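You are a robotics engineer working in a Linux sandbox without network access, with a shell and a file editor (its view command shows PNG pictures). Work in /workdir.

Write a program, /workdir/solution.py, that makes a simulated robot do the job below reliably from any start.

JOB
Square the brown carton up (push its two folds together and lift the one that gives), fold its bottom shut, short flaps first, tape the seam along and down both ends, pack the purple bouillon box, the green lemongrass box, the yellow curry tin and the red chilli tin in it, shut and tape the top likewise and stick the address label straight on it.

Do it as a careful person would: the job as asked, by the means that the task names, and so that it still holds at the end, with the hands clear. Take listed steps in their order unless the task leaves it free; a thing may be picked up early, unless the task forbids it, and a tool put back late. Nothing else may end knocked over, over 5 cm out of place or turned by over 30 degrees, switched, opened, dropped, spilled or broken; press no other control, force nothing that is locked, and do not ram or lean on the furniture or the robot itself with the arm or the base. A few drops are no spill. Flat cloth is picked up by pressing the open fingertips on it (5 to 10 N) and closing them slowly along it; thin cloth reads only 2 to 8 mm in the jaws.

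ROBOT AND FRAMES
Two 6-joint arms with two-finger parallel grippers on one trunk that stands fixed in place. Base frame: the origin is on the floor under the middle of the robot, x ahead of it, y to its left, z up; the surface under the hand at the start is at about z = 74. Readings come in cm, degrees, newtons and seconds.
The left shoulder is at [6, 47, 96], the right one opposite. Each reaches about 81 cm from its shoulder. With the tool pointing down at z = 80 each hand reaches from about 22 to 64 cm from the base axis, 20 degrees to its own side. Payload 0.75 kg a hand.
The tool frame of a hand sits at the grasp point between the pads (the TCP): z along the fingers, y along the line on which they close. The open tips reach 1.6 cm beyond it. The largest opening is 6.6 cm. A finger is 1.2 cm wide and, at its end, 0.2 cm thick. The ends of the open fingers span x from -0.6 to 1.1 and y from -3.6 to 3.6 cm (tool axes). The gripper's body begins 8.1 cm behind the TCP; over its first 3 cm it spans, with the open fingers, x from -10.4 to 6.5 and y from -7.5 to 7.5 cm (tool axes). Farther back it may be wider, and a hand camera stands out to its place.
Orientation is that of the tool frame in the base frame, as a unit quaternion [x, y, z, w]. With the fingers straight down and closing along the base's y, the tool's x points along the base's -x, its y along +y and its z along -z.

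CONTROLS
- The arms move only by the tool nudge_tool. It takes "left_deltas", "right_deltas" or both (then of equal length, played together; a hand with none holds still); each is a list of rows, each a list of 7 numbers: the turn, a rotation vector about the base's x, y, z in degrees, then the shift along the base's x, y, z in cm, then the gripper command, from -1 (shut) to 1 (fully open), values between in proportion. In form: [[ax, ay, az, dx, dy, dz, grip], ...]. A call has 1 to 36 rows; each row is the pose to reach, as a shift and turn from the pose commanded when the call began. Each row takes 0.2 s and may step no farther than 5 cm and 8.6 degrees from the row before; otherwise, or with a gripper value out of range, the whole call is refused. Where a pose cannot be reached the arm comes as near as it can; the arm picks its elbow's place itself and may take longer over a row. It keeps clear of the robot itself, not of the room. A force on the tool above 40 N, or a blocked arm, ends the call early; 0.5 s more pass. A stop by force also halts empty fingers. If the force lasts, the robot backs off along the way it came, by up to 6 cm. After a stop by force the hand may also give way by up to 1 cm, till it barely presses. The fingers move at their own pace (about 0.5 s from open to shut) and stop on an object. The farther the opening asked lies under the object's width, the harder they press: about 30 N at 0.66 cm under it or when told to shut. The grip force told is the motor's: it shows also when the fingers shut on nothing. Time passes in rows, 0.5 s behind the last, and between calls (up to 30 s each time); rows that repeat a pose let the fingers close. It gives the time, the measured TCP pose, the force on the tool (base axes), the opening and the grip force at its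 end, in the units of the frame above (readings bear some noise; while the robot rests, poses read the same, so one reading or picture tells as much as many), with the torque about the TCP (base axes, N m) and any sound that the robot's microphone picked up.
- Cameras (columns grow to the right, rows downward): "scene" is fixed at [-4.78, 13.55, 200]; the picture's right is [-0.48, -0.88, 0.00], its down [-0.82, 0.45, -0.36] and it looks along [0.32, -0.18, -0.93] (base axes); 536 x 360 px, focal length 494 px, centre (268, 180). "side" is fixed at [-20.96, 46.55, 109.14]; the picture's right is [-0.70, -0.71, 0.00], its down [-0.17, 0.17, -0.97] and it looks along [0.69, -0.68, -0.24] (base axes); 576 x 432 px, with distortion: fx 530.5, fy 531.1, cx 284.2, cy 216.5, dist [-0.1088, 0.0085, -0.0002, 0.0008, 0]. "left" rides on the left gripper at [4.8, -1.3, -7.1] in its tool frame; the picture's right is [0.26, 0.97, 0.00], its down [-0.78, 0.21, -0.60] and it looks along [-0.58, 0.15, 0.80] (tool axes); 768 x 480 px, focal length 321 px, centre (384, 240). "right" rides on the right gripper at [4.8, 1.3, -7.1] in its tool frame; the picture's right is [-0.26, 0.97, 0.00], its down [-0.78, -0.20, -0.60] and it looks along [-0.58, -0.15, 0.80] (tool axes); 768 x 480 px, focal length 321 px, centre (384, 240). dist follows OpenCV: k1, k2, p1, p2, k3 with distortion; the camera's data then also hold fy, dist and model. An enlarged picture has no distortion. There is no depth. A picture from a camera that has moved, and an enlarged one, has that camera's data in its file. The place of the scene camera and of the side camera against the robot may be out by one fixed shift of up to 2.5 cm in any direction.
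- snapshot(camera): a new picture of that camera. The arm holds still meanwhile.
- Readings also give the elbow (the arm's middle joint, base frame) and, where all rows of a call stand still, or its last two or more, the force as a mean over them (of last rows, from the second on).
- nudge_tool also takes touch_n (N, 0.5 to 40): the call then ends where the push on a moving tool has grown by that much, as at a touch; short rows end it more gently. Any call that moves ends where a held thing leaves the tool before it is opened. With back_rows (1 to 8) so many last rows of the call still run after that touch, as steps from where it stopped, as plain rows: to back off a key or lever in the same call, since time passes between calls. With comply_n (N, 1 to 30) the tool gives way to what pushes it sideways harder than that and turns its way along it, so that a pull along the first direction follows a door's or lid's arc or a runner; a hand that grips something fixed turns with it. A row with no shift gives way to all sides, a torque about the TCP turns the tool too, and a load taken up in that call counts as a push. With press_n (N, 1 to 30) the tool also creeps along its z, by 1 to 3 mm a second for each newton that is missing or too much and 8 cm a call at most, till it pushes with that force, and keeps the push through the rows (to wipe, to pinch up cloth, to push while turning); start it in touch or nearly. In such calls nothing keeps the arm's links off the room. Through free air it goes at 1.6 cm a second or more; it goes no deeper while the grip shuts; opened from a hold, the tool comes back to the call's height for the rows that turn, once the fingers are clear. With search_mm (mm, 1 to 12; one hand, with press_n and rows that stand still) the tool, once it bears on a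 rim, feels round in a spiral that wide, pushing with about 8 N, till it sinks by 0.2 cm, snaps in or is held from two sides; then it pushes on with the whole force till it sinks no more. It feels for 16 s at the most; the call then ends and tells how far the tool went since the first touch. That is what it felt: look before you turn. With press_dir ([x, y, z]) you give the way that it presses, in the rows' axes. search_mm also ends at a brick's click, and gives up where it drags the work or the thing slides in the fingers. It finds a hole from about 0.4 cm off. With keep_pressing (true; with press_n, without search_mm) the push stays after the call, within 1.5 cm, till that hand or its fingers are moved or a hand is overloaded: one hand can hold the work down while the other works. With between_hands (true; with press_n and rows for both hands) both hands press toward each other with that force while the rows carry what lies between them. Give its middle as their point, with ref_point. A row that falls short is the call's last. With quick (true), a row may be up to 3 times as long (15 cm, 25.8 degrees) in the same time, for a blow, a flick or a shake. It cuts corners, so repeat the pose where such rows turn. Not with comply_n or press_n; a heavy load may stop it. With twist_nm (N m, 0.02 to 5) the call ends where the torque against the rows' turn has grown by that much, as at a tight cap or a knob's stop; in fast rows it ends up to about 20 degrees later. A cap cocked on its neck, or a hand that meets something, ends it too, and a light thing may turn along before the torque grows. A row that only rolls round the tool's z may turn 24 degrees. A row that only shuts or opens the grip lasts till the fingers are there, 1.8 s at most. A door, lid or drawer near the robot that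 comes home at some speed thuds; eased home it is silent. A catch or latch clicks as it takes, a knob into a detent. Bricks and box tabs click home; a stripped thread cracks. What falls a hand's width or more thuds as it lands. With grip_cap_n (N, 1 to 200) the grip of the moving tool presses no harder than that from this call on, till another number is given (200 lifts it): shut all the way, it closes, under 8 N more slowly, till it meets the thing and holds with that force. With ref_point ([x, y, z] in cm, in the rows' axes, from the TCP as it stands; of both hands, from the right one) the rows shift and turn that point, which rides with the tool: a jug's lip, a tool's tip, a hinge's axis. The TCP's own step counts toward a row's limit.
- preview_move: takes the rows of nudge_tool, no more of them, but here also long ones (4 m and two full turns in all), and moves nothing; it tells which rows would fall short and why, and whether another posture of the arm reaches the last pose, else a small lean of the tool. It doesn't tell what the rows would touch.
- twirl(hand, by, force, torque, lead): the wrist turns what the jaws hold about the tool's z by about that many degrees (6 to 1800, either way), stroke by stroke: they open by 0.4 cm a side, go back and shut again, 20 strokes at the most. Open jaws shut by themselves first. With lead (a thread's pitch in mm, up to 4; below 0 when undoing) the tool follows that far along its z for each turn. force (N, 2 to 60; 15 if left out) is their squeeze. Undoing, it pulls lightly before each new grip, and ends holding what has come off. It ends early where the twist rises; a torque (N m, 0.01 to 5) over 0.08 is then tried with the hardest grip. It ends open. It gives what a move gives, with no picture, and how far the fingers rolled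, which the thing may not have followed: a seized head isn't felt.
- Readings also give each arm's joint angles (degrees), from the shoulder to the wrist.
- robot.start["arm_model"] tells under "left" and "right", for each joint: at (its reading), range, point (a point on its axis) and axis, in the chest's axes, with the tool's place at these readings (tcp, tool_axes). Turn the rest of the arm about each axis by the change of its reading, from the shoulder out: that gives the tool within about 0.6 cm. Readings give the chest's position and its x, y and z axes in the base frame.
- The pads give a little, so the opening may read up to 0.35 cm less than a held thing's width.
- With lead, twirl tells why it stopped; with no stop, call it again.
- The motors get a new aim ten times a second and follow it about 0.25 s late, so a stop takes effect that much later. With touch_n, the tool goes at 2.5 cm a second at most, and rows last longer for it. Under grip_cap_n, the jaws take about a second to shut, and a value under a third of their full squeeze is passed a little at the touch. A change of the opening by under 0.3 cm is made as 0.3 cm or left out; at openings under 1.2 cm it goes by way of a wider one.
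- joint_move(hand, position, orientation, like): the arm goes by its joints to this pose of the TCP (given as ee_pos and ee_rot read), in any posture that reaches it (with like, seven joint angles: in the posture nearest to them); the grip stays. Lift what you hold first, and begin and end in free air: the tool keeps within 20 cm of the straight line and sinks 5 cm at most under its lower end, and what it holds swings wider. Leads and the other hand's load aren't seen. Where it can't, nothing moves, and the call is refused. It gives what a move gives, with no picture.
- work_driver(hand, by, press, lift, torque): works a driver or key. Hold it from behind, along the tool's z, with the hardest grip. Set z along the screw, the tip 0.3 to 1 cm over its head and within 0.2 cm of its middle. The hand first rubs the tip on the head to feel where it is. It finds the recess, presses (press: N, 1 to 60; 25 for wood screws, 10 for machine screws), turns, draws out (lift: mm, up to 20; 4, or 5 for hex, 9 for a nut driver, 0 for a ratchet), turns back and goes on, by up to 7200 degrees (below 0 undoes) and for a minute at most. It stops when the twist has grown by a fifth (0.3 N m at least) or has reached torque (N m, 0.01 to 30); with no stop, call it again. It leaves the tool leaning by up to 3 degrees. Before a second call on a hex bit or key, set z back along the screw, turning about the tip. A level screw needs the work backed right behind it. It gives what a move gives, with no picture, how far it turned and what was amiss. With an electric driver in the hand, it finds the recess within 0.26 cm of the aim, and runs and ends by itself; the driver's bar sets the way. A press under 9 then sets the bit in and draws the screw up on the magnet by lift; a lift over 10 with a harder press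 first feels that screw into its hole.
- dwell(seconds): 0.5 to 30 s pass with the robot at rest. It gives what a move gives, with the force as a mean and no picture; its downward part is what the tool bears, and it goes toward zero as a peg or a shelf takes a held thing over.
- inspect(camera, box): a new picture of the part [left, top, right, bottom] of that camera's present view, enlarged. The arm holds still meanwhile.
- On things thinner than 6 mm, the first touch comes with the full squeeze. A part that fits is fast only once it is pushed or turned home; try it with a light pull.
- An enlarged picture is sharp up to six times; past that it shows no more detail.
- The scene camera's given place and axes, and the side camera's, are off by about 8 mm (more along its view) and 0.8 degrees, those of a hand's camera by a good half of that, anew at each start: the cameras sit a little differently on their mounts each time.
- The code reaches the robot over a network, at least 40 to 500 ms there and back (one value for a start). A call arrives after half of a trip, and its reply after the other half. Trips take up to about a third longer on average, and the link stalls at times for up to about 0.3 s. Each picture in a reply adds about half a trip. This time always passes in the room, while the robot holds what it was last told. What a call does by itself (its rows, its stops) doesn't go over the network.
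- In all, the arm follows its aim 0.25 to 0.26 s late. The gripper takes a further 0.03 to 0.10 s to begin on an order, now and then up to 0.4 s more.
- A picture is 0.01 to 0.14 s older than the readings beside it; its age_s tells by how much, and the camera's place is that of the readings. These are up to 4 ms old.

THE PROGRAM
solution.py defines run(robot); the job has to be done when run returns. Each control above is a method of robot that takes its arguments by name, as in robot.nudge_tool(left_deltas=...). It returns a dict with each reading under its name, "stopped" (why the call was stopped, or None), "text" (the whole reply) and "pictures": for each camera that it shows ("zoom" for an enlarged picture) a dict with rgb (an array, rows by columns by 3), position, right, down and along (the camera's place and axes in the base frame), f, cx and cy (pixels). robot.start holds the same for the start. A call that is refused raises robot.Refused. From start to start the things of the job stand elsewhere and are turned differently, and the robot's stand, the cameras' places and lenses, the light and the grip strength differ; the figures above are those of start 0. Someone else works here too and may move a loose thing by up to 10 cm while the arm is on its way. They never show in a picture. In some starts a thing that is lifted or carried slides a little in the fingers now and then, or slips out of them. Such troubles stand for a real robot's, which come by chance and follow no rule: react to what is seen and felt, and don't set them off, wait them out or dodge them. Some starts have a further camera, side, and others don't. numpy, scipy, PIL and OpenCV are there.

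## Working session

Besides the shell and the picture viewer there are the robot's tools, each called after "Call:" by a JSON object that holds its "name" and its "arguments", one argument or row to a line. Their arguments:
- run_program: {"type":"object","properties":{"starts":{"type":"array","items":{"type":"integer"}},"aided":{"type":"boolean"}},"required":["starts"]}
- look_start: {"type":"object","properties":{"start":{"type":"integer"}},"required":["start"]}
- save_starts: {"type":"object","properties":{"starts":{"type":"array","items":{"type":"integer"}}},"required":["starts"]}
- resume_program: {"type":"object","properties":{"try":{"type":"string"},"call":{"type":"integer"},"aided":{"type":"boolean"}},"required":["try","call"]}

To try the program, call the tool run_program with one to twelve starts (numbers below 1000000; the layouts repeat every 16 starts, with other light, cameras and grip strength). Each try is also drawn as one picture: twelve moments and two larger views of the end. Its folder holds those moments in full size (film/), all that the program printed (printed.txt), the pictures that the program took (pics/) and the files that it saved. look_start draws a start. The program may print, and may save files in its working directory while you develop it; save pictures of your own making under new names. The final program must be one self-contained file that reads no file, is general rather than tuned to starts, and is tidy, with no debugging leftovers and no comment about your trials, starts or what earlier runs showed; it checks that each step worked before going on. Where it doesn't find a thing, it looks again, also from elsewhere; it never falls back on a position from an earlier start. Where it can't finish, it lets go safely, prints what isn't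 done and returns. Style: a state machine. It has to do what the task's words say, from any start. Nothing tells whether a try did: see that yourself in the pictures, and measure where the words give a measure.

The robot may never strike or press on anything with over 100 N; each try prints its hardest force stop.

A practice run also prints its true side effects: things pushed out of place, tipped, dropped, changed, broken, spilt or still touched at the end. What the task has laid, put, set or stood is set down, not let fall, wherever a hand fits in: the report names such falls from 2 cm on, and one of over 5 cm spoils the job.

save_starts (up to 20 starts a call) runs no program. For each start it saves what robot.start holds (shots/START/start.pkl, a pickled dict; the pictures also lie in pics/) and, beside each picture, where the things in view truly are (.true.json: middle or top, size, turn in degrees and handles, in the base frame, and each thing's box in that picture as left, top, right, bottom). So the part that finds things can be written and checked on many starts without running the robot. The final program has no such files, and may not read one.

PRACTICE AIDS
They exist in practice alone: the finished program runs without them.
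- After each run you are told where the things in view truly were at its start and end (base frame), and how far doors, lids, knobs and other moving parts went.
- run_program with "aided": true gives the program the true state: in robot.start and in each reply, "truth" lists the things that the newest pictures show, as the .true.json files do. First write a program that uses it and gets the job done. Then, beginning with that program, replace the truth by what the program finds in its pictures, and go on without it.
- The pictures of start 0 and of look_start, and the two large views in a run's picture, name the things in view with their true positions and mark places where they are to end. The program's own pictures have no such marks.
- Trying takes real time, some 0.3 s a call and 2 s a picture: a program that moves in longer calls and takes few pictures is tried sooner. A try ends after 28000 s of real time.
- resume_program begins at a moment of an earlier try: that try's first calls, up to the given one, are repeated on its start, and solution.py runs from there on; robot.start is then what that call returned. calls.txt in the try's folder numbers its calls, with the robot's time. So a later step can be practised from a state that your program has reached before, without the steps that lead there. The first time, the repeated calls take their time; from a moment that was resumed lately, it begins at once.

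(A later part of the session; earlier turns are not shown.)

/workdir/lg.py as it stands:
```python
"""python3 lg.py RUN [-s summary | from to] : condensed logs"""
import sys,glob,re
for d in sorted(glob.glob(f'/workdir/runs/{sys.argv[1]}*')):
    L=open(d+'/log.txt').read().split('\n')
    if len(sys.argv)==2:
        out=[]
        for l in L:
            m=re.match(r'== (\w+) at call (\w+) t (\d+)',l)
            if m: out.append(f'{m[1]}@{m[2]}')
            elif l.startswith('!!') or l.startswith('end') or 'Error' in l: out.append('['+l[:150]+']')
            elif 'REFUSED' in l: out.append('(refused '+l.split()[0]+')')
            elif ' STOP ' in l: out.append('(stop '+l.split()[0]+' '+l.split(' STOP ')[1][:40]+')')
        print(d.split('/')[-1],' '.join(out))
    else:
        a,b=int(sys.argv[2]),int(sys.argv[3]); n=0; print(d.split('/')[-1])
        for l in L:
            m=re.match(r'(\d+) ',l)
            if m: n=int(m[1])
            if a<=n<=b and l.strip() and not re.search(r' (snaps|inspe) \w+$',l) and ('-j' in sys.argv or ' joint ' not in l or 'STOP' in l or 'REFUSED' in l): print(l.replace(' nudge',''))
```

```bash
cd /workdir && cat src/p2_arms.py
```

```text
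# ---------------------------------------------------------------------- arms

LIMITS = np.array([[-175, 175], [-104, 70], [24, 178], [-175, 175], [-105, 126], [-175, 175]], float)
UPPER_ARM, FOREARM, HAND = np.hypot(6, 30), 30.0, 20.0
ELBOW_KINK = np.degrees(np.arctan2(6, 30))
TOOL_AXES = np.column_stack([-Z, Y, X])
PARKED = V(-40, -25, 120, 0, 50, 0)
FURNITURE = [block(np.eye(4), (-50, 150), (-150, 150), (0, TABLE)),
             block(np.eye(4), (-30, 19), (-150, 150), (0, 85)),
             block(np.eye(4), (19, 150), (-150, -56), (0, 83)),
             block(np.eye(4), (19, 150), (36, 150), (0, 83))]


def hand_points(sign, width):
    """Points on the fingers, their rail, the wrist, the camera and its counterpart (tool frame)."""
    fingers = [(sx * (0.55 + 0.33 * d if d < 7 else 2.0), sy * (width / 2 + y), TIP - d)
               for d in (0, 1.5, 3, 4.5, 6.4, 8.5) for sx in (1, -1) for sy in (1, -1)
               for y in (0.07 * max(0, d - 1.5), min(2.6, 0.2 + 0.37 * d))]
    return np.vstack([fingers, grid((-3, 2.7), (-7.5, 7.5), (-11, -8.1), 4), grid((-3.5, 2), (-2.5, 2.5), (-22, -11), 3),
                      grid((4.3, 6.5), (-1.3 * sign - 1.2, -1.3 * sign + 1.2), (-9.5, -7)),
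                      grid((-11.5, -5), (-2.3, 2.3), (-14, -9), 3)])


class Arm:
    """One arm. All of its poses and joint angles are true ones: the readings plus the calibrated offsets."""

    def __init__(self, hands, side):
        self.hands, self.side, self.sign = hands, side, 1 if side == 'left' else -1
        self.shoulder = V(6, 47 * self.sign, 96)
        self.base = [block(pose(p=self.shoulder), (-11, 11), (-11, 11), (-30, 14), 11)]
        self.offset = np.zeros(6)
        self.shapes = [hand_points(self.sign, w) for w in range(8)]
        self.held = np.zeros((0, 3))
        self.jaws = OPEN
        # Per big joint: the way it last ran, its sag and dead band, and the doubt about those two.
        self.way = np.zeros(3)
        self.slack = np.array([[0, 0.12], [-0.5, 0.65], [-0.2, 0.38]])
        self.doubt = np.array([np.diag(d) for d in ((0.05, 0.005), (0.2, 0.05), (0.2, 0.03))])

    def read(self, reply):
        self.reading = np.delete(V(*reply[self.side + '_joint angles']), 2)
        self.read_pose = pose(Rotation.from_quat(reply[self.side + '_ee_rot']).as_matrix(), reply[self.side + '_ee_pos'])
        self.force = V(*reply[self.side + '_wrist_force'])
        self.moment = V(*reply[self.side + '_moment']) * 100
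        self.width = reply[self.side + '_grip_width']

    def resume(self):
        """Take the present pose as the commanded one, as the robot does after a stop."""
        self.command, self.goal, self.way = self.read_pose, self.pose, np.zeros(3)

    @property
    def q(self):
        return self.reading + self.offset

    @property
    def pose(self):
        return self.correction(self.reading, self.offset) @ self.read_pose

    @property
    def tip(self):
        return at(self.pose, (0, 0, TIP))

    @property
    def lag(self):
        return self.goal[:3, 3] - self.pose[:3, 3]

    def correction(self, reading, offset):
        return self.forward(reading + offset) @ inv(self.forward(reading))

    def chain(self, q):
        """Tool pose, elbow and wrist."""
        R = turn(Z, -self.sign * q[0]) @ turn(Y, q[1])
        elbow = self.shoulder + R @ V(6, 0, 30)
        R = R @ turn(Y, q[2] - 90)
        wrist = elbow + R[:, 0] * FOREARM
        R = R @ turn(X, -self.sign * q[3]) @ turn(Y, q[4]) @ turn(X, -self.sign * q[5])
        return pose(R @ TOOL_AXES, wrist + R[:, 0] * HAND), elbow, wrist

    def forward(self, q):
        return self.chain(q)[0]

    def postures(self, T):
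        """Both wrist postures for a pose; out of reach the elbow lies beyond its limit."""
        w = T[:3, 3] - HAND * T[:3, 2] - self.shoulder
        d = np.clip(norm(w), 5, UPPER_ARM + FOREARM - 0.02)
        corner = lambda a, b, c: np.degrees(np.arccos((a * a + b * b - c * c) / (2 * a * b)))
        q1 = bearing((w[2], np.hypot(w[0], w[1]))) - corner(UPPER_ARM, d, FOREARM) - ELBOW_KINK
        q2 = 180 - corner(UPPER_ARM, FOREARM, d) + ELBOW_KINK
        R = (turn(Z, bearing(w)) @ turn(Y, q1 + q2 - 90)).T @ T[:3, :3] @ TOOL_AXES.T
        bend = np.degrees(np.arccos(np.clip(R[0, 0], -1, 1)))
        return [V(-self.sign * bearing(w), q1, q2, -self.sign * bearing((-f * R[2, 0], f * R[1, 0])), f * bend,
                  -self.sign * bearing((f * R[0, 2], f * R[0, 1]))) for f in (1, -1)]

    def margin(self, q):
        """Degrees to the nearest joint limit or to the straight wrist."""
        q = q - self.offset
        return min((q - LIMITS[:, 0]).min(), (LIMITS[:, 1] - q).min(), abs(q[4]) - 6)

    def track(self, poses, q):
        """The joint angles that carry on from q through the poses."""
        out = []
        for T in poses:
            q = q + min((wrap(p - q) for p in self.postures(T)), key=lambda d: np.abs(d).sum())
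            out.append(q)
        return out

    def plan(self, path):
        """The margin and the first joint angles of the best posture for a path."""
        poses = dense(path)
        ways = [(min(map(self.margin, self.track(poses, q))), q) for q in self.postures(path[0])]
        return max(ways, key=lambda w: min(w[0], 10) - np.abs(w[1] - self.q).sum() / 200)

    def choose(self, options, path_of):
        """Of several options the one whose path is followed best."""
        def worth(option):
            path = path_of(option)
            margin, q = self.plan(path)
            room = distance(FURNITURE[1:], np.vstack([at(T, self.shapes[-1]) for T in path])).min()
            return min(margin, 12) + 4 * min(room - 1, 0) - np.abs(q - self.q).sum() / 100
        return max(options, key=worth)

    def look_pose(self, eye, target, up):
        """The tool pose that sets the camera at eye, looking at target."""
        R = aim(target - eye, up) @ aim(V(-0.58, 0.15 * self.sign, 0.8), X).T
        return pose(R, eye - R @ V(4.8, -1.3 * self.sign, -7.1))

    def body(self, q, width=None):
        """Points on the arm and on what it holds, and their radii."""
        T, elbow, wrist = self.chain(q)
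        t = np.linspace(0, 1, 8)[:, None]
        links = np.vstack([wrist + t * (elbow - wrist), wrist + t[:3] * (T[:3, 3] - wrist), elbow + t[:5] * (self.shoulder - elbow)])
        hand = np.vstack([self.shapes[int(np.clip(round(self.width if width is None else width), 0, 7))], self.held])
        return np.vstack([at(T, hand), links]), np.r_[np.zeros(len(hand)), np.full(len(links), 3.5)]

    def lead(self, path):
        """Commands that carry the joints through their dead band onto the wanted poses."""
        track, out = self.track([self.goal] + path, self.q), []
        for before, q in zip(track, track[1:]):
            self.way = np.clip(self.way + (q - before)[:3] / 0.08, -1, 1)
            T = self.forward(q - self.offset + np.r_[self.slack[:, 0] + self.slack[:, 1] * self.way, 0, 0, 0])
            last = out[-1] if out else self.command
            out.append(blend(last, T, 1 / max(1, *gap(last, T) / (4.9, 8.4))))
        return out

    def learn(self, before):
        """Update sag and dead band from where a free move came to rest."""
        now = self.postures(self.read_pose)[0]
        miss = self.postures(self.command)[0] - now
        for j in range(3):
            h = V(1, self.way[j])
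            error = miss[j] - h @ self.slack[j]
            if abs(h[1]) == 1 and (self.reading[j] - before[j]) * h[1] > 0.3 and abs(error) < 1.2:
                P = self.doubt[j] + np.diag([0.02, 0.0005])
                gain = P @ h / (h @ P @ h + 0.04)
                self.slack[j] += gain * error
                self.doubt[j] = P - np.outer(gain, h @ P)

    def play(self, path, jaws, **how):
        self.hands.play({self: path}, {self: jaws}, **how)

    def move(self, path, jaws=None, **how):
        self.hands.move({self: path}, {} if jaws is None else {self: jaws}, **how)

    def shift(self, d, **how):
        self.move(shifted(self.goal, d), **how)

    def grip(self, jaws, hold=1, **how):
        self.move(self.goal, jaws, hold=hold, loaded=True, **how)

    def settle(self, T, times=2):
        """Correct the goal until the hand truly stands at T."""
        for _ in range(times):
            error = T[:3, 3] - self.pose[:3, 3]
            if norm(error) > 0.12:
                self.shift(0.8 * error, loaded=True)

    def feel(self, d, most, step=0.35):
        """Step along d until the hand stays behind; gives its pose at the touch."""
        behind = np.clip(self.lag @ d, -0.2, 0.2)
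        for _ in range(int(most / step) + 1):
            last = self.pose[:3, 3]
            self.shift(d * step, loaded=True)
            if (self.pose[:3, 3] - last) @ d < step / 2 and (self.lag @ d - behind > 0.45 or -self.force @ d > 11):
                return self.pose
        raise Trouble('felt nothing where a surface should be')

    def swing(self, q, splits=2):
        """Go to a posture by the joints."""
        T, like = self.forward(q - self.offset), np.insert(q - self.offset, 2, 0)
        try:
            reply = self.hands.call('joint_move', hand=self.side, position=T[:3, 3].tolist(), like=like.tolist(),
                                    orientation=Rotation.from_matrix(T[:3, :3]).as_quat().tolist())
        except self.hands.robot.Refused:
            if not splits:
                raise Trouble('the arm found no way') from None
            for x in ((self.q + q) / 2, q):
                self.swing(x, splits - 1)
            return
        self.resume()
        self.doubt[:, 0, 0] += (0.02, 0.4, 0.2)
        if reply['stopped']:
            raise Trouble(reply['stopped'])
        self.command = T

    def travel(self, q):
        for x in self.hands.route(self, q):
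            self.swing(x)

    def goto(self, path):
        """Go to the first pose of a path, clear of everything, in a posture that can follow the rest."""
        margin, q = self.plan(path)
        if margin < 0:
            raise Trouble(f'out of the {self.side} arm\'s reach')
        self.travel(q)


class Hands:
    """Both arms, and the obstacles that they keep clear of."""

    def __init__(self, robot):
        self.robot, self.obstacles, self.rng = robot, {}, np.random.default_rng(1)
        self.arms = self.left, self.right = Arm(self, 'left'), Arm(self, 'right')
        for arm in self.arms:
            arm.read(robot.start)
            arm.resume()

    def call(self, name, **args):
        reply = getattr(self.robot, name)(**args)
        for arm in self.arms:
            if arm.side + '_ee_pos' in reply:
                arm.read(reply)
        return reply

    def play(self, paths, jaws=None, loaded=False, carrying=False, **options):
        """One row per pose. loaded: the hands bear on something. carrying: losing a held thing is trouble."""
        n = max(map(len, paths.values()))
        padded = lambda rows: (list(rows) + [rows[-1]] * n)[:n]
        paths = {arm: padded(path) for arm, path in paths.items()}
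        jaws = {arm: padded(np.atleast_1d((jaws or {}).get(arm, arm.jaws))) for arm in paths}
        first, restarts, heard = 0, 0, ''
        while first < n:
            last, rows, before = min(n, first + 36), {}, {arm: arm.reading for arm in paths}
            for arm, path in paths.items():
                C, led = arm.command, arm.lead(path[first:last])
                rows[arm.side + '_deltas'] = [
                    np.r_[rotvec(T[:3, :3] @ C[:3, :3].T), T[:3, 3] - C[:3, 3], np.clip(2 * w / OPEN - 1, -1, 1)].tolist()
                    for T, w in zip(led, jaws[arm][first:last])]
                arm.command, arm.goal, arm.jaws = led[-1], path[last - 1], jaws[arm][last - 1]
            reply = self.call('nudge_tool', **rows, **options)
            stopped, heard = reply['stopped'], heard + reply['text']
            for arm in paths:
                if stopped or 'short' in reply['text']:
                    arm.resume()
                elif not loaded:
                    arm.learn(before[arm])
            if stopped:
                if carrying or 'held thing' not in stopped:
                    raise Trouble(stopped)
                restarts += 1
                if restarts > 2:
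                    break
                last = min(range(first, last), key=lambda i: sum(gap(paths[arm][i], arm.pose) @ (1, 0.25) for arm in paths))
            first = last
        self.heard = heard

    def move(self, goals, jaws=None, cm=3.0, deg=6.5, hold=1, **how):
        """Straight through each hand's waypoints, all hands in step."""
        goals = {arm: [arm.goal] + (g if isinstance(g, list) else [g]) for arm, g in goals.items()}
        for arm in jaws or {}:
            goals.setdefault(arm, [arm.goal, arm.goal])
        paths = {arm: [] for arm in goals}
        for i in range(max(map(len, goals.values())) - 1):
            legs = {arm: (g[min(i, len(g) - 1)], g[min(i + 1, len(g) - 1)]) for arm, g in goals.items()}
            n = max(steps_between(A, B, cm, deg) for A, B in legs.values())
            for arm, (A, B) in legs.items():
                paths[arm] += [blend(A, B, (k + 1) / n) for k in range(n)]
        self.play({arm: path + path[-1:] * hold for arm, path in paths.items()}, jaws, **how)

    def blocks(self, skip=()):
        return [b for name, blocks in self.obstacles.items() if name not in skip for b in blocks]

    def room(self, arm, q, blocks=None, width=None):
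        """Clearance of a posture from the furniture, the arm's own base and the blocks (by default all things)."""
        points, radii = arm.body(q, width)
        things = FURNITURE + (self.blocks() if blocks is None else blocks)
        return min((distance(things, points) - radii).min(), distance(arm.base, points[radii == 0]).min())

    def allows(self, arm, path, blocks=None, width=None, room=0.35):
        """Whether an arm can follow a path and has room at its waypoints."""
        if max(norm(T[:3, 3] - HAND * T[:3, 2] - arm.shoulder) for T in path) > UPPER_ARM + FOREARM - 1:
            return False
        margin, q = arm.plan(path)
        return margin > 4 and all(self.room(arm, x, blocks, width) > room for x in arm.track(path, q))

    def route(self, arm, b, want=3.0):
        """Joint waypoints to the posture b that keep clear of everything, the other arm included."""
        other = self.left if arm is self.right else self.right
        peer, peer_radii = (x[::2] for x in other.body(other.q))
        a, rng = arm.q, self.rng

        def room(q):
            points, radii = arm.body(q)
            apart = np.linalg.norm(points[::2, None] - peer, axis=2) - radii[::2, None] - peer_radii
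            return min(self.room(arm, q), apart.min() - 2)

        def clear(p, q, room_p, room_q):
            A, B = arm.forward(p)[:3, 3], arm.forward(q)[:3, 3]
            n = int(np.abs((q - p) * (1, 1, 1, 0.4, 0.5, 0.3)).max() / 3) + 2
            for t in sorted(np.arange(1, n) / n, key=lambda t: abs(t - 0.5)):
                x = p + (q - p) * t
                P = arm.forward(x)[:3, 3]
                if P[2] < min(A[2], B[2]) - 4 or norm(P - A - (B - A) * t) > 16:
                    return False
                if room(x) < min(want, room_p - 0.3 + 8 * t, room_q - 0.3 + 8 * (1 - t)):
                    return False
            return True

        ends = room(a), room(b)
        if clear(a, b, *ends):
            return [b]
        trees = [[a]], [[b]]
        for k in range(500):
            x = a + (b - a) * rng.uniform() + rng.normal(0, (14, 12, 14, 20, 20, 20)) * (0.5 + k / 150) - (8, 12, 0, 0, 0, 0)
            if arm.margin(x) < 4 or x[2] < 55 or room(x) < want + 0.5:
                continue
            links = []
            for tree, end in zip(trees, ends):
                near = sorted(tree[1:], key=lambda way: np.abs(way[-1] - x).sum())[:3]
                links.append(next((way for way in tree[:1] + near if clear(way[-1], x, end if len(way) == 1 else 9, 9)), None))
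            if all(links):
                return links[0][1:] + [x] + links[1][::-1]
            for tree, way in zip(trees, links):
                if way:
                    tree.append(way + [x])
        raise Trouble(f'no free way for the {arm.side} arm')
```

```bash
cd /workdir && cat src/p3_vision.py
```

```text
# -------------------------------------------------------------------- vision

# Colours in the plane of log(R/G) and log(G/B): direction, spread and full strength.
HUES = dict(card=(58, 20, 0.38), tape=(62, 12, 0.8), yellow=(80, 11, 0.9), green=(125, 25, 0.45),
            red=(8, 20, 0.8), purple=(-64, 28, 0.35))


def table_white(rgb):
    """The colour of the grey table top: the commonest bright tone that is nearly neutral."""
    p = cv2.blur(rgb, (3, 3))[::3, ::3].reshape(-1, 3) + 1.0
    p = p[p.mean(1) >= np.median(p.mean(1))]
    chroma, middle, white = np.log(p[:, :2] / p[:, 1:]), np.zeros(2), np.median(p, 0)
    for radius in (0.35, 0.2, 0.1, 0.06):
        near = np.linalg.norm(chroma - middle, axis=1) < radius
        if near.sum() > 20:
            middle, white = np.median(chroma[near], 0), np.median(p[near], 0)
    return white


def sample(image, uv):
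    flat = uv.astype(np.float32).reshape(len(uv), -1, 2)
    return cv2.remap(image, flat[..., 0], flat[..., 1], cv2.INTER_LINEAR).reshape(uv.shape[:-1])


class View:
    """A picture and its camera; colours are taken relative to the table."""

    def __init__(self, picture, white):
        self.rgb, self.f, self.centre = picture['rgb'], picture['f'], V(picture['cx'], picture['cy']) - 0.5
        self.camera = pose(np.column_stack([picture[k] for k in ('right', 'down', 'along')]), picture['position'])
        self.size = V(*self.rgb.shape[1::-1])
        p = (cv2.GaussianBlur(self.rgb.astype(np.float32), (0, 0), 0.7) / white + 0.03).astype(np.float32)
        a, b = np.log(p[..., 0] / p[..., 1]), np.log(p[..., 1] / p[..., 2])
        self.light, self.hue, self.chroma = p.mean(2), np.degrees(np.arctan2(b, a)), np.hypot(a, b)
        self.dark = self.shade(0.45)

    def shade(self, level):
        return ((self.light < level) & (self.chroma < 0.15) | (self.light < 0.09)).astype(np.float32)

    def hidden(self, colour):
        """Where the dark robot may hide a colour; small things have deep shadows that must not count."""
        return self.dark * 0 if colour == 'paper' else self.dark if colour == 'card' else self.shade(0.22)

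    def tint(self, colour):
        """How strongly each pixel shows a colour, from 0 to 1."""
        if colour == 'paper':
            return np.clip((self.light - 0.45) / 0.7, 0, 1) * (self.chroma < 0.2)
        hue, spread, full = HUES[colour]
        strength = np.clip(self.chroma / full * 2 - 1.2, 0, 0.8) / 0.8 if colour == 'tape' else np.clip(self.chroma / full, 0, 1)
        tint = strength * np.clip(2 - np.abs(wrap(self.hue - hue)) / spread, 0, 1)
        return cv2.morphologyEx(tint, cv2.MORPH_CLOSE, np.ones((5, 5), np.uint8)) if colour in ('purple', 'green') else tint

    def local(self, points):
        return at(inv(self.camera), points)

    def flat(self, points):
        return self.centre + self.f * points[..., :2] / np.maximum(points[..., 2:], 1e-3)

    def pixel(self, points):
        return self.flat(self.local(points))

    def shows(self, points):
        """Which points lie in the picture with no dark part of the robot on them."""
        uv = self.pixel(points)
        return ((uv > 2) & (uv < self.size - 3)).all(-1) & (sample(self.dark, uv) < 0.3)

    def outlines(self, solids):
        """Per convex solid (camera frame): its outline's pixels, and its corners as blends of the solid's."""
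        out = {}
        for k, P in enumerate(solids):
            front, eye = P[:, 2] > 0.5, np.eye(len(P))
            W = [eye[i] for i in np.flatnonzero(front)]
            W += [eye[i] + (eye[j] - eye[i]) * (P[i, 2] - 0.5) / (P[i, 2] - P[j, 2])
                  for i in np.flatnonzero(front) for j in np.flatnonzero(~front)]
            if len(W) > 2:
                uv = self.flat(np.array(W) @ P)
                order = cv2.convexHull(uv.astype(np.float32), returnPoints=False)[:, 0]
                out[k] = uv[order], np.array(W)[order]
        return out

    def rim(self, solids):
        """Points on the solids' common silhouette: solid, blend of its corners, pixel, outward normal, pixels per mm."""
        cover, rows = np.zeros(self.light.shape, np.uint8), []
        for k, (uv, W) in self.outlines(solids).items():
            cv2.fillConvexPoly(cover, np.round(uv * 8).astype(np.int32), 1, cv2.LINE_8, 3)
            depth = W @ solids[k][:, 2]
            for i in range(len(uv)):
                a, d = uv[i - 1], uv[i] - uv[i - 1] + 1e-9
                ends = np.sort([(4 - a) / d, (self.size - 5 - a) / d], axis=0)
                lo, hi = max(0, *ends[0]), min(1, *ends[1])
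                n = int(norm(d) * (hi - lo) / max(3, 0.4 * self.f / max(depth[i - 1], depth[i], 12)) + 0.5)
                if n > 0:
                    t = (lo + (hi - lo) * (np.arange(n) + 0.5) / n)[:, None]
                    near = (1 - t) / depth[i - 1] + t / depth[i]
                    s = t / depth[i] / near
                    rows.append((np.full(n, k), W[i - 1] * (1 - s) + W[i] * s, a + t * d,
                                 np.tile(unit([d[1], -d[0]]), (n, 1)), 0.1 * self.f * near[:, 0]))
        if not rows:
            return None
        which, W, uv, normal, scale = map(np.concatenate, zip(*rows))
        across = np.maximum(scale, 1)[:, None, None] * normal[:, None] * V(2, 4.5, -2.5)[:, None]
        inside = sample(cover.astype(np.float32), uv[:, None] + across)
        keep = (inside[:, :2].max(1) < 0.3) & (inside[:, 2] > 0.5) & (scale < 8)
        return [x[keep] for x in (which, W, uv, normal, scale)] if keep.any() else None


def find_edges(tint, dark, uv, step, reach):
    """After how many steps outward the colour ends, whether it does so against a free background,
    and whether the starting point is hidden."""
    w, rows = max(3, reach // 5), np.arange(len(uv))
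    line = uv[:, None] + step[:, None] * np.arange(-reach - w - 1, reach + w + 2)[:, None]
    dark = sample(dark, line)
    colour, shade = (np.cumsum(np.pad(x, ((0, 0), (1, 0))), axis=1) for x in (sample(tint, line), dark))
    drop = (2 * colour[:, w:-w] - colour[:, :-2 * w] - colour[:, 2 * w:]) / w
    blocked = shade[:, 2 * w:] - shade[:, w:-w] > 0.4 * w
    offset = np.arange(drop.shape[1]) - reach - 1.5
    i = np.argmax((drop * ~blocked * np.exp(-0.5 * (offset / reach) ** 2))[:, 1:-1], axis=1) + 1
    a, b, c = drop[rows, i - 1], drop[rows, i], drop[rows, i + 1]
    good = (b > 0.33) & (b >= a) & (b >= c) & ~blocked[rows, i] & (dark[rows, i + 2 * w] < 0.5)
    return offset[i] + 0.5 * (a - c) / np.minimum(a - 2 * b + c, -1e-3), good, dark[:, reach + w - 2:reach + w + 6].max(1) > 0.5


class Fit:
    """Fits the silhouette of model(x), a list of convex solids, to a colour in some views.

    spread holds the prior deviations, or the covariance, of x; reach is how far the rim is sought, in mm.
    share is the part of the visible rim that was found, count the number of its points."""

    def __init__(self, views, colour, model, start, spread, reach, tolerance=2.5):
        start, spread = np.array(start, float), np.asarray(spread, float)
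        self.x, self.cov = start.copy(), spread if spread.ndim == 2 else np.diag(spread ** 2)
        self.share, self.count, prior = 0.0, 0, np.linalg.inv(self.cov)
        images = [(view, view.tint(colour), view.hidden(colour)) for view in views]
        reaches = [reach] + [int(max(5, reach * 0.62 ** k)) for k in range(int(np.log(max(reach, 5) / 5) / 0.478) + 3)]
        for reach in reaches:
            variants = [np.array(model(self.x + d)) for d in np.vstack([0 * start, 0.01 * np.eye(len(start))])]
            parts = [p for p in (self.measure(*image, variants, reach) for image in images) if p]
            if not parts:
                self.share, self.count = 0.0, 0
                return
            J, found, good, hidden = map(np.concatenate, zip(*parts))
            step = np.zeros(len(start))
            for scale in (1.0, 0.6, 0.4, 0.3):
                weight = good / (1 + ((found - J @ step) / (scale * reach)) ** 2) ** 2 / max(2.0, reach / 3) ** 2
                self.cov = np.linalg.inv(J.T * weight @ J + prior)
                step = self.cov @ (J.T * weight @ found + prior @ (start - self.x))
            self.x += step
            hit = good & (np.abs(found - J @ step) < tolerance)
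            self.count, self.share = int(hit.sum()), hit.sum() / max(1, (hit | ~hidden).sum())

    @staticmethod
    def measure(view, tint, dark, variants, reach):
        """Per rim point: its motion with each parameter and its distance to the edge (mm), and find_edges' flags."""
        rim = view.rim(view.local(variants[0]))
        if rim is None:
            return None
        which, W, uv, normal, scale = rim
        stride = np.maximum(scale, 0.9)
        found, good, hidden = find_edges(tint, dark, uv, normal * stride[:, None], reach)
        across = np.array([np.sum(view.pixel(np.einsum('nk,nkj->nj', W, S[which])) * normal, 1) for S in variants])
        return ((across[1:] - across[0]) / 0.01 / scale).T, found * stride / scale, good, hidden


def search(view, colour, solids, level, region, yaws, around=None):
    """Slide the solids' footprint over a level; gives its best contrast, x, y and yaw in the region (x0, x1, y0, y1)."""
    k = 3.0
    r = int(k * (max(np.linalg.norm(S[:, :2], axis=1).max() for S in list(solids) + (around or [])) + 2))
    xs, ys = (np.arange(lo * k - r, hi * k + r) / k for lo, hi in (region[:2], region[2:]))
    image = sample(view.tint(colour), view.pixel(np.stack(np.meshgrid(xs, ys, [level]), -1)[:, :, 0]))

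    def footprint(shapes, yaw):
        mask = np.zeros((2 * r + 1, 2 * r + 1), np.uint8)
        for S in shapes:
            cv2.fillConvexPoly(mask, cv2.convexHull(np.round((S @ turn(Z, yaw).T)[:, :2] * k + r).astype(np.int32)), 1)
        return mask

    best = []
    for yaw in yaws:
        inside = footprint(solids, yaw)
        ring = (footprint(around, yaw) if around else cv2.dilate(inside, cv2.getStructuringElement(cv2.MORPH_ELLIPSE, (11, 11)))) & (1 - inside)
        score = cv2.matchTemplate(image, (inside / inside.sum() - ring / ring.sum()).astype(np.float32), cv2.TM_CCORR)
        row, column = np.unravel_index(score.argmax(), score.shape)
        best.append((float(score.max()), xs[column + r], ys[row + r], yaw))
    return max(best)


def likeliest(views, colour, model, options):
    """The option whose silhouette covers the most of a colour and the least of anything else."""
    images = [((view.tint(colour) - 0.45) * (1 - view.hidden(colour)))[::2, ::2] for view in views]

    def score(x):
        solids, total = model(x), 0.0
        for view, evidence in zip(views, images):
            cover = np.zeros(evidence.shape, np.uint8)
            for uv, _ in view.outlines(view.local(solids)).values():
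                cv2.fillConvexPoly(cover, np.round(uv * 4).astype(np.int32), 1, cv2.LINE_8, 3)
            total += float(np.sum(evidence * cover))
        return total
    return max(options, key=score)


def coverage(view, points, aside):
    """The share of the points that are browner or glossier than the card on both sides; None if too few are visible."""
    seen = points[view.shows(points) & view.shows(points + aside) & view.shows(points - aside)]
    if len(seen) < 0.7 * len(points):
        return None
    more = lambda image: np.minimum(*[sample(image, view.pixel(seen)) - sample(image, view.pixel(seen + d)) for d in (aside, -aside)])
    return float(np.mean((more(view.chroma) > 0.08) | (more(np.log(view.light)) > 0.2)))


class Eyes:
    """The cameras. errors holds what calibration finds: the scene camera's shift and turn, then for each arm
    its joint offsets and its camera's shift and turn on the mount, then the flat carton's x, y and yaw."""

    def __init__(self, hands):
        self.hands, pictures = hands, hands.robot.start['pictures']
        self.white = {name: table_white(pictures[name]['rgb']) for name in ('scene', 'left', 'right')}
        self.forget()
        self.overview = self.view(pictures['scene'])

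    def forget(self):
        self.errors = np.zeros(33)
        self.doubt = np.diag(np.r_[[1.8] * 3, [0.6] * 3, ([2.0] * 6 + [0.3, 0.3, 0.5] + [0.4] * 3) * 2, 5, 5, 5] ** 2)

    def true_camera(self, view, errors):
        if view.arm is None:
            return nudged(errors, view.given[:3, 3]) @ view.given
        own = errors[6:18] if view.arm.side == 'left' else errors[18:30]
        return view.arm.correction(view.reading, own[:6]) @ view.given @ nudged(own[6:], np.zeros(3))

    def view(self, picture, arm=None):
        view = View(picture, self.white[arm.side if arm else 'scene'])
        view.given, view.arm, view.reading = view.camera, arm, arm and arm.reading
        view.camera = self.true_camera(view, self.errors)
        return view

    def hand(self, arm):
        return self.view(self.hands.call('snapshot', camera=arm.side)['pictures'][arm.side], arm)

    def scene(self, points=None, border=5.0):
        """The scene camera's picture, enlarged on the points if there are any."""
        if points is None:
            return self.view(self.hands.call('snapshot', camera='scene')['pictures']['scene'])
        whole, points = self.overview, np.reshape(points, (-1, 3))
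        uv, pad = whole.pixel(points), border * whole.f / whole.local(points)[:, 2].min()
        half = whole.size * np.clip(((np.ptp(uv, axis=0) / 2 + pad) / whole.size).max(), 1 / 12, 0.5)
        middle = np.clip((uv.min(0) + uv.max(0)) / 2, half, whole.size - half)
        box = [int(round(c)) for c in np.r_[middle - half, middle + half]]
        return self.view(self.hands.call('inspect', camera='scene', box=box)['pictures']['zoom'])

    def calibrate(self, view, solids):
        """Refine the errors from one more picture of the flat carton; tells whether it fitted."""
        def model(x):
            camera = nudged(x[33:], view.camera[:3, 3]) @ self.true_camera(view, x)
            return at(view.camera @ inv(camera) @ on_table(*x[30:33]), solids)
        view.camera = self.true_camera(view, self.errors)
        doubt = np.diag(np.r_[np.zeros(33), [0.08] * 3, [0.15] * 3] ** 2)
        doubt[:33, :33] = self.doubt
        unsure = view.arm is None or np.trace(self.doubt[6:12, 6:12] if view.arm.side == 'left' else self.doubt[18:24, 18:24]) > 12
        fit = Fit([view], 'card', model, np.r_[self.errors, np.zeros(6)], doubt, 70 if unsure else 25)
        if fit.share < 0.7 or fit.count < 60:
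            return False
        self.errors, self.doubt = fit.x[:33], fit.cov[:33, :33]
        self.overview.camera = self.true_camera(self.overview, self.errors)
        for arm, offset in zip(self.hands.arms, (self.errors[6:12], self.errors[18:24])):
            arm.offset = offset
            arm.goal = arm.pose
        return True
```

```bash
cd /workdir && cat src/p4_things.py; cat tl.sh; ls runs/100_start33 | head -80
```

```text
# -------------------------------------------------------------------- things

BOARD, FLAP = 0.35, 7.55
FRONT, RIGHT, BACK, LEFT = range(4)
CUBE = grid((0, 1), (0, 1), (0, 1))
ROLLER, HANDLE = V(14.15, -5.05, 0), V(-5.6, -1.8, 0)
GUN_LEVEL = 2.9


def carton_solids(square, upper, lower):
    """Walls and flaps in the front wall's frame: x along it, y from the upper flaps to the lower ones, z inward.
    square is the angle between the walls; a flap's angle is 0 when open and 90 when shut."""
    across, corner, out = V(cosd(square), 0, sind(square)), V(-11, 0, BOARD / 2), []
    for k, (d, length) in enumerate(((X, 22), (across, 15), (-X, 22), (-across, 15))):
        outward, half = V(d[2], 0, -d[0]), (5.1, 4.72)[k % 2]
        out.append(corner - Y * half + CUBE @ np.array([d * length, Y * 2 * half, outward * BOARD]))
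        for end, a in ((-Y, upper[k]), (Y, lower[k])):
            along, face = end * cosd(a) - outward * sind(a), outward * cosd(a) + end * sind(a)
            hinge = corner + end * half + (outward - face) * BOARD / 2 + d * BOARD
            out.append(hinge + CUBE @ np.array([d * (length - 2 * BOARD), along * FLAP, face * BOARD]))
        corner = corner + d * length
    return np.array(out)


def alike(*solids):
    """The solids with equally many corners."""
    return np.array([np.resize(S, (max(map(len, solids)), 3)) for S in solids])


FLAT_CARTON = carton_solids(2, [0] * 4, [0] * 4) + Z * BOARD / 2
GUN_RED = alike(drum(3.7, 0.9, 3.7, (2.4, 2.6)), grid((-15.3, -2.4), (-2.85, -0.75), (-1.5, 1.5)))
GUN_TAPE = alike(drum(3.7, 0.9, 5.42, (-2.4, 2.4)), drum(*ROLLER[:2], 1.25, (-2.4, 2.4)))


class Thing:
    """Something rigid that lies on the table. place is its x, y and yaw, once it has been seen.
    extents are the blocks that it takes up; region and yaws tell where it is sought."""

    def __init__(self, name, colour, solids, extents, region, yaws, around=None):
        self.name, self.colour, self.solids, self.extents = name, colour, solids, extents
        self.region, self.yaws, self.around, self.place, self.level = region, yaws, around, None, 0.0

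    def posed(self, place):
        return shifted(on_table(*place), Z * self.level)

    @property
    def pose(self):
        return self.posed(self.place)

    @property
    def points(self):
        return at(self.pose, self.solids).reshape(-1, 3)

    def blocks(self, place=None):
        return [block(self.posed(self.place if place is None else place), *extent) for extent in self.extents]

    def fit(self, views, place, spread=0.8, reach=12):
        """Refine a place; tells whether the thing is there."""
        spread = spread, spread, 5 * spread if len(self.yaws) > 1 else 1e-3
        fit = Fit(views, self.colour, lambda x: at(self.posed(x), self.solids), place, spread, reach)
        found = fit.share > 0.55 and fit.count > 14 and np.trace(fit.cov[:2, :2]) < 0.06
        if found:
            self.place = fit.x
        return found

    def seek(self, view, region=None):
        """The likeliest place in a picture, or None."""
        top = TABLE + self.level + self.solids[0][:, 2].max() - 0.3
        score, *place = search(view, self.colour, self.solids, top, region or self.region, self.yaws, self.around)
        return V(*place) if score > 0.3 else None


class Good(Thing):
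    """One of the things to pack; row is its side of the carton."""

    def __init__(self, name, colour, size, row):
        length, self.width, self.height = size
        self.row, self.round, r = row, length == self.width, self.width / 2
        extent = (-length / 2, length / 2), (-r, r), (0, self.height)
        if self.round:
            solids = alike(drum(0, 0, r - 0.3, (self.height - 0.05, self.height)), drum(0, 0, r - 0.12, (0, self.height - 0.9)))
            self.hull = drum(0, 0, r, extent[2])
        else:
            solids, self.hull = alike(grid(*extent)), grid(*extent, 4)
        super().__init__(name, colour, solids, [extent + (r * self.round,)], (18, 68, -34, 36), [0] if self.round else range(0, 180, 6))

    def grasp(self, side, lean, off=0.0, roll=0.0):
        """Tool pose in the thing's frame; the hand leans toward the given side, where its camera is, and rolls across it."""
        return pose(turn(Z, side)) @ tip_pose(turn(X, roll) @ aim(tilt(-X, lean), X), V(off, roll / 70, self.height - 2.5 + abs(roll) / 25))

    def sides(self, step):
        return range(0, 360, step if self.round else 180)


def new_things():
    """The goods in the order of packing, the flat carton, the tape gun and the label on its feeder."""
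    goods = [Good('purple bouillon box', 'purple', (9.8, 5.0, 3.2), 1), Good('green lemongrass box', 'green', (11.0, 4.4, 3.4), -1),
             Good('yellow curry tin', 'yellow', (5.2, 5.2, 3.8), 1), Good('red chilli tin', 'red', (4.6, 4.6, 3.6), -1)]
    flat = Thing('carton', 'card', FLAT_CARTON, [((-11.4, 26.4), (-12.7, 12.7), (0, 1.4))], (22, 62, -36, 10), range(-150, -28, 4))
    gun = Thing('tape gun', 'red', GUN_RED + Z * GUN_LEVEL,
                [((-15.4, -2), (-3, -0.6), (0, 4.6)), ((-1.8, 9.2), (-4.6, 6.4), (0, 6), 5.5), ((-3, 15.4), (-6.3, -1), (0, 5.5))],
                (26, 72, -68, -20), range(-80, 81, 4))
    paper, feeder = ((-5.7, 5.7), (-3.8, 3.8), (7.48, 7.52)), ((-3.4, 8.5), (-6, 6), (0, 7.5))
    label = Thing('address label', 'paper', alike(grid(*paper)), [paper, feeder], (42, 70, -4, 32), range(-50, 51, 4), [grid(*feeder)])
    return goods, flat, gun, label


class Box:
    """The erected carton, which stands on its open flaps or, once upright, on its taped bottom.
    state holds its x, y and yaw, the angle between its walls and the angles of its upper and lower flaps.
    Its frame lies on the table under its middle, with x along the seam to the right and y to the back."""

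    def __init__(self, place, square, upright):
        self.name, self.upright, self.level = 'carton', upright, 5.25 if upright else 12.6
        self.state = np.r_[place, square, [0] * 4, [90 * upright] * 4].astype(float)
        self.top = self.level + 5.1 + BOARD

    @property
    def pose(self):
        return on_table(*self.state[:3])

    @property
    def flaps(self):
        return self.state[4:8]

    def solids(self, state):
        T = on_table(*state[:3]) @ pose(np.column_stack([X, -Z, Y]), Z * self.level - 7.5 * heading(state[3]) - Y * BOARD / 2)
        return at(T, carton_solids(state[3], state[4:8], state[8:]))

    @property
    def points(self):
        return self.solids(self.state).reshape(-1, 3)

    def blocks(self):
        """The space within the walls, up to the highest flap, and the upper flaps."""
        x = 11 + BOARD + 7.5 * abs(cosd(self.state[3]))
        return [block(self.pose, (-x, x), (-7.5 - BOARD, 7.5 + BOARD), (0, self.points[:, 2].max() - TABLE))] + self.shell()[1::2]

    def shell(self):
        """The walls and the upper flaps as obstacles."""
        out = []
        for k, half in enumerate((11, 7.5, 11, 7.5)):
            out += [block(self.hinge(k), (-half, half), (-BOARD, 0), (-10, 0)),
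                    block(self.hinge(k) @ pose(turn(X, -self.flaps[k])), (-half, half), (-BOARD, 0), (0, FLAP))]
        return out

    def hinge(self, k):
        """Frame in the middle of an upper flap's crease: y inward, z up."""
        across = heading(self.state[3])
        middle, inward = ((-7.5 * across, Y), (11 * X, np.cross(Z, across)), (7.5 * across, -Y), (-11 * X, np.cross(across, Z)))[k]
        return self.pose @ pose(np.column_stack([np.cross(inward, Z), inward, Z]), middle + Z * (self.level + (5.1, 4.72)[k % 2]))

    def short_flap_angle(self, k, views):
        """The angle at which a short flap's free edge lies on the sharpest change of shade in the pictures."""
        def contrast(view, a):
            edge = at(self.hinge(k), [on_flap(a, FLAP, -BOARD / 2, x) for x in range(-6, 7)])
            uv = view.pixel(edge)
            d = unit(uv[-1] - uv[0])[::-1] * (1, -1) * 0.55 * view.f / view.local(edge)[:, 2:]
            free = ((uv > 20) & (uv < view.size - 20)).all(1) & (sample(view.dark, uv + d) + sample(view.dark, uv - d) < 1.2)
            if free.sum() < 4:
                return 0.05
            return sum(abs(np.median((sample(x, uv + d) - sample(x, uv - d))[free])) for x in (np.log(view.light), view.chroma))
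        return max(range(-10, 108, 3), key=lambda a: sum(np.sqrt(contrast(view, a)) for view in views))

    def fit(self, views, least, wide=False):
        """Refine the state by the carton's silhouette, of which at least that share must be found; wide looks far around."""
        state = self.state.copy()
        vary = lambda i, values: likeliest(views, 'card', self.solids, [state + np.eye(12)[i] * (x - state[i]) for x in values])
        for span in (12, 6, 3) if wide else ():
            for i, scale in ((0, 1), (1, 1), (2, 5), (0, 1), (1, 1), (2, 5)):
                state = vary(i, state[i] + scale * np.linspace(-span, span, 13))
        fit = Fit(views, 'card', self.solids, state, [1, 1, 4, 2.5] + [6] * 4 + [0.5 if self.upright else 5] * 4, 24, 3.0)
        found = fit.share > least and fit.count > 50
        if found:
            self.state = fit.x
        return found


def on_flap(a, r, off=0.0, x=0.0):
    """In a hinge's frame: the point r from the crease and off above the outer face of a flap at the angle a."""
    return V(x, r * sind(a) - (BOARD + off) * cosd(a), r * cosd(a) + (BOARD + off) * sind(a))


def flap_pinch(a, camera, lean=0.0, r=5.3, x=0.0):
    """Tool pose round a flap, with the camera toward x (1) or -x (-1) and the hand leaning that way."""
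    return tip_pose(turn(X, -a) @ aim(tilt(-camera * X, lean), camera * X), on_flap(a, r, -BOARD / 2, x))


def fingertip(p, camera, out, lean=0.0, width=OPEN):
    """Tool pose with the inner fingertip at p, the hand tilted out over the wall."""
    R = aim(tilt(Y, out) * cosd(lean) - camera * X * sind(lean), camera * X)
    return tip_pose(R, p, np.sign(R[1, 1]) * (width / 2 + 0.1))


def give(a, most):
    """How far arm and carton yield while a flap is pushed through the angle a."""
    return Y * most * np.clip(a / 25, 0, 1) * max(0, cosd(a)) * (1 + a / 150)


def tuck(camera, first, out):
    """Rows of angle, tool pose and opening that push a short flap round and squeeze it to its wall."""
    rows = []
    for a in np.r_[np.arange(first, 90, 7.5), np.linspace(90, 161, 10)]:
        p = on_flap(a, np.interp(a, (90, 161), (5.6, 4.7)), 0.1, -1.5 * camera) + give(a, 1.0)
        t = np.interp(a, (0, 80, 161), (out, 22, 17))
        width = OPEN if a < 100 else min(OPEN, (p[1] + 0.3) / cosd(t))
        rows.append((a, fingertip(p, camera, t, np.interp(a, (50, 100), (0, 12)), width), width))
    return rows


def gun_pose(x, z, lean):
    """The hanging gun in the frame of the carton's top: its roller at x and z, its handle leaning to the left."""
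    along = tilt(X, lean)
    R = np.column_stack([along, np.cross(-Y, along), -Y])
    return pose(R, V(x, 0, z) - R @ ROLLER)
#!/bin/bash
# compact log of a run with probes
python3 lg.py $1 ${2:-0} ${3:-9999} | sed 's/truth front.*mid/mid/; s/roll:[0-9]*<//; s/] [a-z0-9 ]* gun\[/] gun[/' | awk '/^      mid/{printf " %s", $0; next}{printf "\n%s", $0}' | tr -s ' ' | cut -c1-${4:-215}; echo
box_168.pkl
box_169.pkl
box_173.pkl
box_180.pkl
box_185.pkl
box_193.pkl
box_201.pkl
box_205.pkl
box_221.pkl
box_230.pkl
box_236.pkl
box_242.pkl
box_271.pkl
box_278.pkl
box_297.pkl
box_313.pkl
box_319.pkl
box_348.pkl
box_354.pkl
box_374.pkl
box_390.pkl
box_396.pkl
box_425.pkl
box_431.pkl
box_451.pkl
box_467.pkl
box_473.pkl
box_502.pkl
box_508.pkl
box_528.pkl
box_544.pkl
box_550.pkl
box_579.pkl
box_586.pkl
box_606.pkl
box_622.pkl
box_628.pkl
box_657.pkl
box_664.pkl
box_685.pkl
box_701.pkl
box_707.pkl
box_736.pkl
box_743.pkl
calls.txt
f064_020_0.jpg
f066_021_0.jpg
f067_022_0.jpg
f068_023_0.jpg
f069_024_0.jpg
f070_025_0.jpg
f072_026_0.jpg
f074_027_0.jpg
f075_028_0.jpg
f076_029_0.jpg
f077_030_0.jpg
f078_031_0.jpg
f083_032_0.jpg
f098_033_0.jpg
f099_034_0.jpg
f100_035_0.jpg
f101_036_0.jpg
f102_037_0.jpg
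f105_038_0.jpg
f113_039_0.jpg
f115_040_0.jpg
f116_041_0.jpg
f117_042_0.jpg
f118_043_0.jpg
f119_044_0.jpg
f122_045_0.jpg
f132_046_0.jpg
f168_047_0.jpg
f169_048_0.jpg
f173_049_0.jpg
f173_049_1.jpg
f180_050_0.jpg
f180_050_1.jpg
f185_051_0.jpg
f185_051_1.jpg
```

```bash
cd /workdir && cat build.py | head -150; ls runs/100_start33 | grep cov; grep '^!!\|^==\|STOP' runs/100_start33/log.txt | head -50
```

```text
"""python3 build.py [final | key=value ...]"""
import sys,glob,re
src=''.join(open(f).read() for f in sorted(glob.glob('/workdir/src/p*.py')))
if sys.argv[1:]!=['final']:
    DEV={}
    for a in sys.argv[1:]:
        k,v=a.split('=',1)
        try: DEV[k]=eval(v) if k!='fix' else v
        except (NameError,SyntaxError): DEV[k]=v
    job=src[src.index('class Job(Bench)'):]
    states=sorted(n for n in set(re.findall(r"'(\w+)'",job)) if f'    def {n}(self):' in job)
    extra=open(f'/workdir/tmp/{DEV["x"]}.py').read()+'\nJob.experiment=experiment\n' if 'x' in DEV else ''
    if extra: states.append('experiment'); DEV['then']='experiment'
    src+='\n'+extra+f'\n\nDEV = {DEV!r}\nDEV_STATES = {states!r}\n'+open('/workdir/devhook.py').read()
    print(DEV,len(states),'states')
compile(src,'solution.py','exec'); open('/workdir/solution.py','w').write(src)
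import runpy,os; os.chdir('/workdir/tmp'); runpy.run_path('/workdir/solution.py')
f298_cov.jpg
f302_cov.jpg
f306_cov.jpg
f375_cov.jpg
f379_cov.jpg
f383_cov.jpg
f452_cov.jpg
f456_cov.jpg
f460_cov.jpg
f529_cov.jpg
f533_cov.jpg
f537_cov.jpg
f607_cov.jpg
f611_cov.jpg
f615_cov.jpg
f686_cov.jpg
f690_cov.jpg
f694_cov.jpg
== survey at call None t 0 cpu 0
== calibrate at call 3 t 6 cpu 1
== take_stock at call 62 t 87 cpu 5
== make_room at call 62 t 87 cpu 6
== make_room at call 96 t 121 cpu 8
== make_room at call 111 t 141 cpu 10
== stand_up at call 111 t 141 cpu 11
== square at call 148 t 198 cpu 11
== short_flaps at call 167 t 246 cpu 12
210 310s short_flaps:1551 nudge L4 tip[32.1 -8.6 87.7] lag[-0.2 0.2 -1.1] a1 F[-4 6 -2] w2.38 STOP stopped in row 4 (left hand): the held thing left the tool; the commanded pose is now the measured one
214 316s short_flaps:1551 nudge L4 tip[32.2 -8.6 87.6] lag[-0.3 0.2 -0.9] a1 F[0 0 -0] w2.36 STOP stopped in row 3 (left hand): the held thing left the tool; the commanded pose is now the measured one
== long_flaps at call 218 t 328 cpu 16
== fetch_gun at call 240 t 361 cpu 17
== hang_gun at call 251 t 384 cpu 18
== tape at call 264 t 399 cpu 19
== return_gun at call 286 t 451 cpu 19
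== check_tape at call 294 t 480 cpu 20
!! check_tape: the tape does not cover the seam and both ends
== hold_shut at call 312 t 498 cpu 20
== fetch_gun at call 317 t 507 cpu 21
== hang_gun at call 328 t 530 cpu 21
== tape at call 341 t 544 cpu 22
== return_gun at call 363 t 598 cpu 23
== check_tape at call 371 t 626 cpu 23
!! check_tape: the tape does not cover the seam and both ends
== hold_shut at call 389 t 645 cpu 24
== fetch_gun at call 394 t 654 cpu 24
== hang_gun at call 405 t 676 cpu 25
== tape at call 418 t 691 cpu 26
== return_gun at call 440 t 744 cpu 26
== check_tape at call 448 t 773 cpu 26
!! check_tape: the tape does not cover the seam and both ends
== hold_shut at call 466 t 792 cpu 27
== fetch_gun at call 471 t 801 cpu 28
== hang_gun at call 482 t 823 cpu 28
== tape at call 495 t 838 cpu 29
== return_gun at call 517 t 891 cpu 30
== check_tape at call 525 t 920 cpu 30
!! check_tape: the tape does not cover the seam and both ends
== hold_shut at call 543 t 938 cpu 31
== fetch_gun at call 548 t 948 cpu 32
== hang_gun at call 559 t 970 cpu 32
== tape at call 572 t 985 cpu 33
== return_gun at call 595 t 1039 cpu 34
== check_tape at call 603 t 1067 cpu 34
!! check_tape: the tape does not cover the seam and both ends
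== hold_shut at call 621 t 1086 cpu 35
== fetch_gun at call 626 t 1095 cpu 35
== hang_gun at call 637 t 1118 cpu 36
== tape at call 650 t 1133 cpu 37
```

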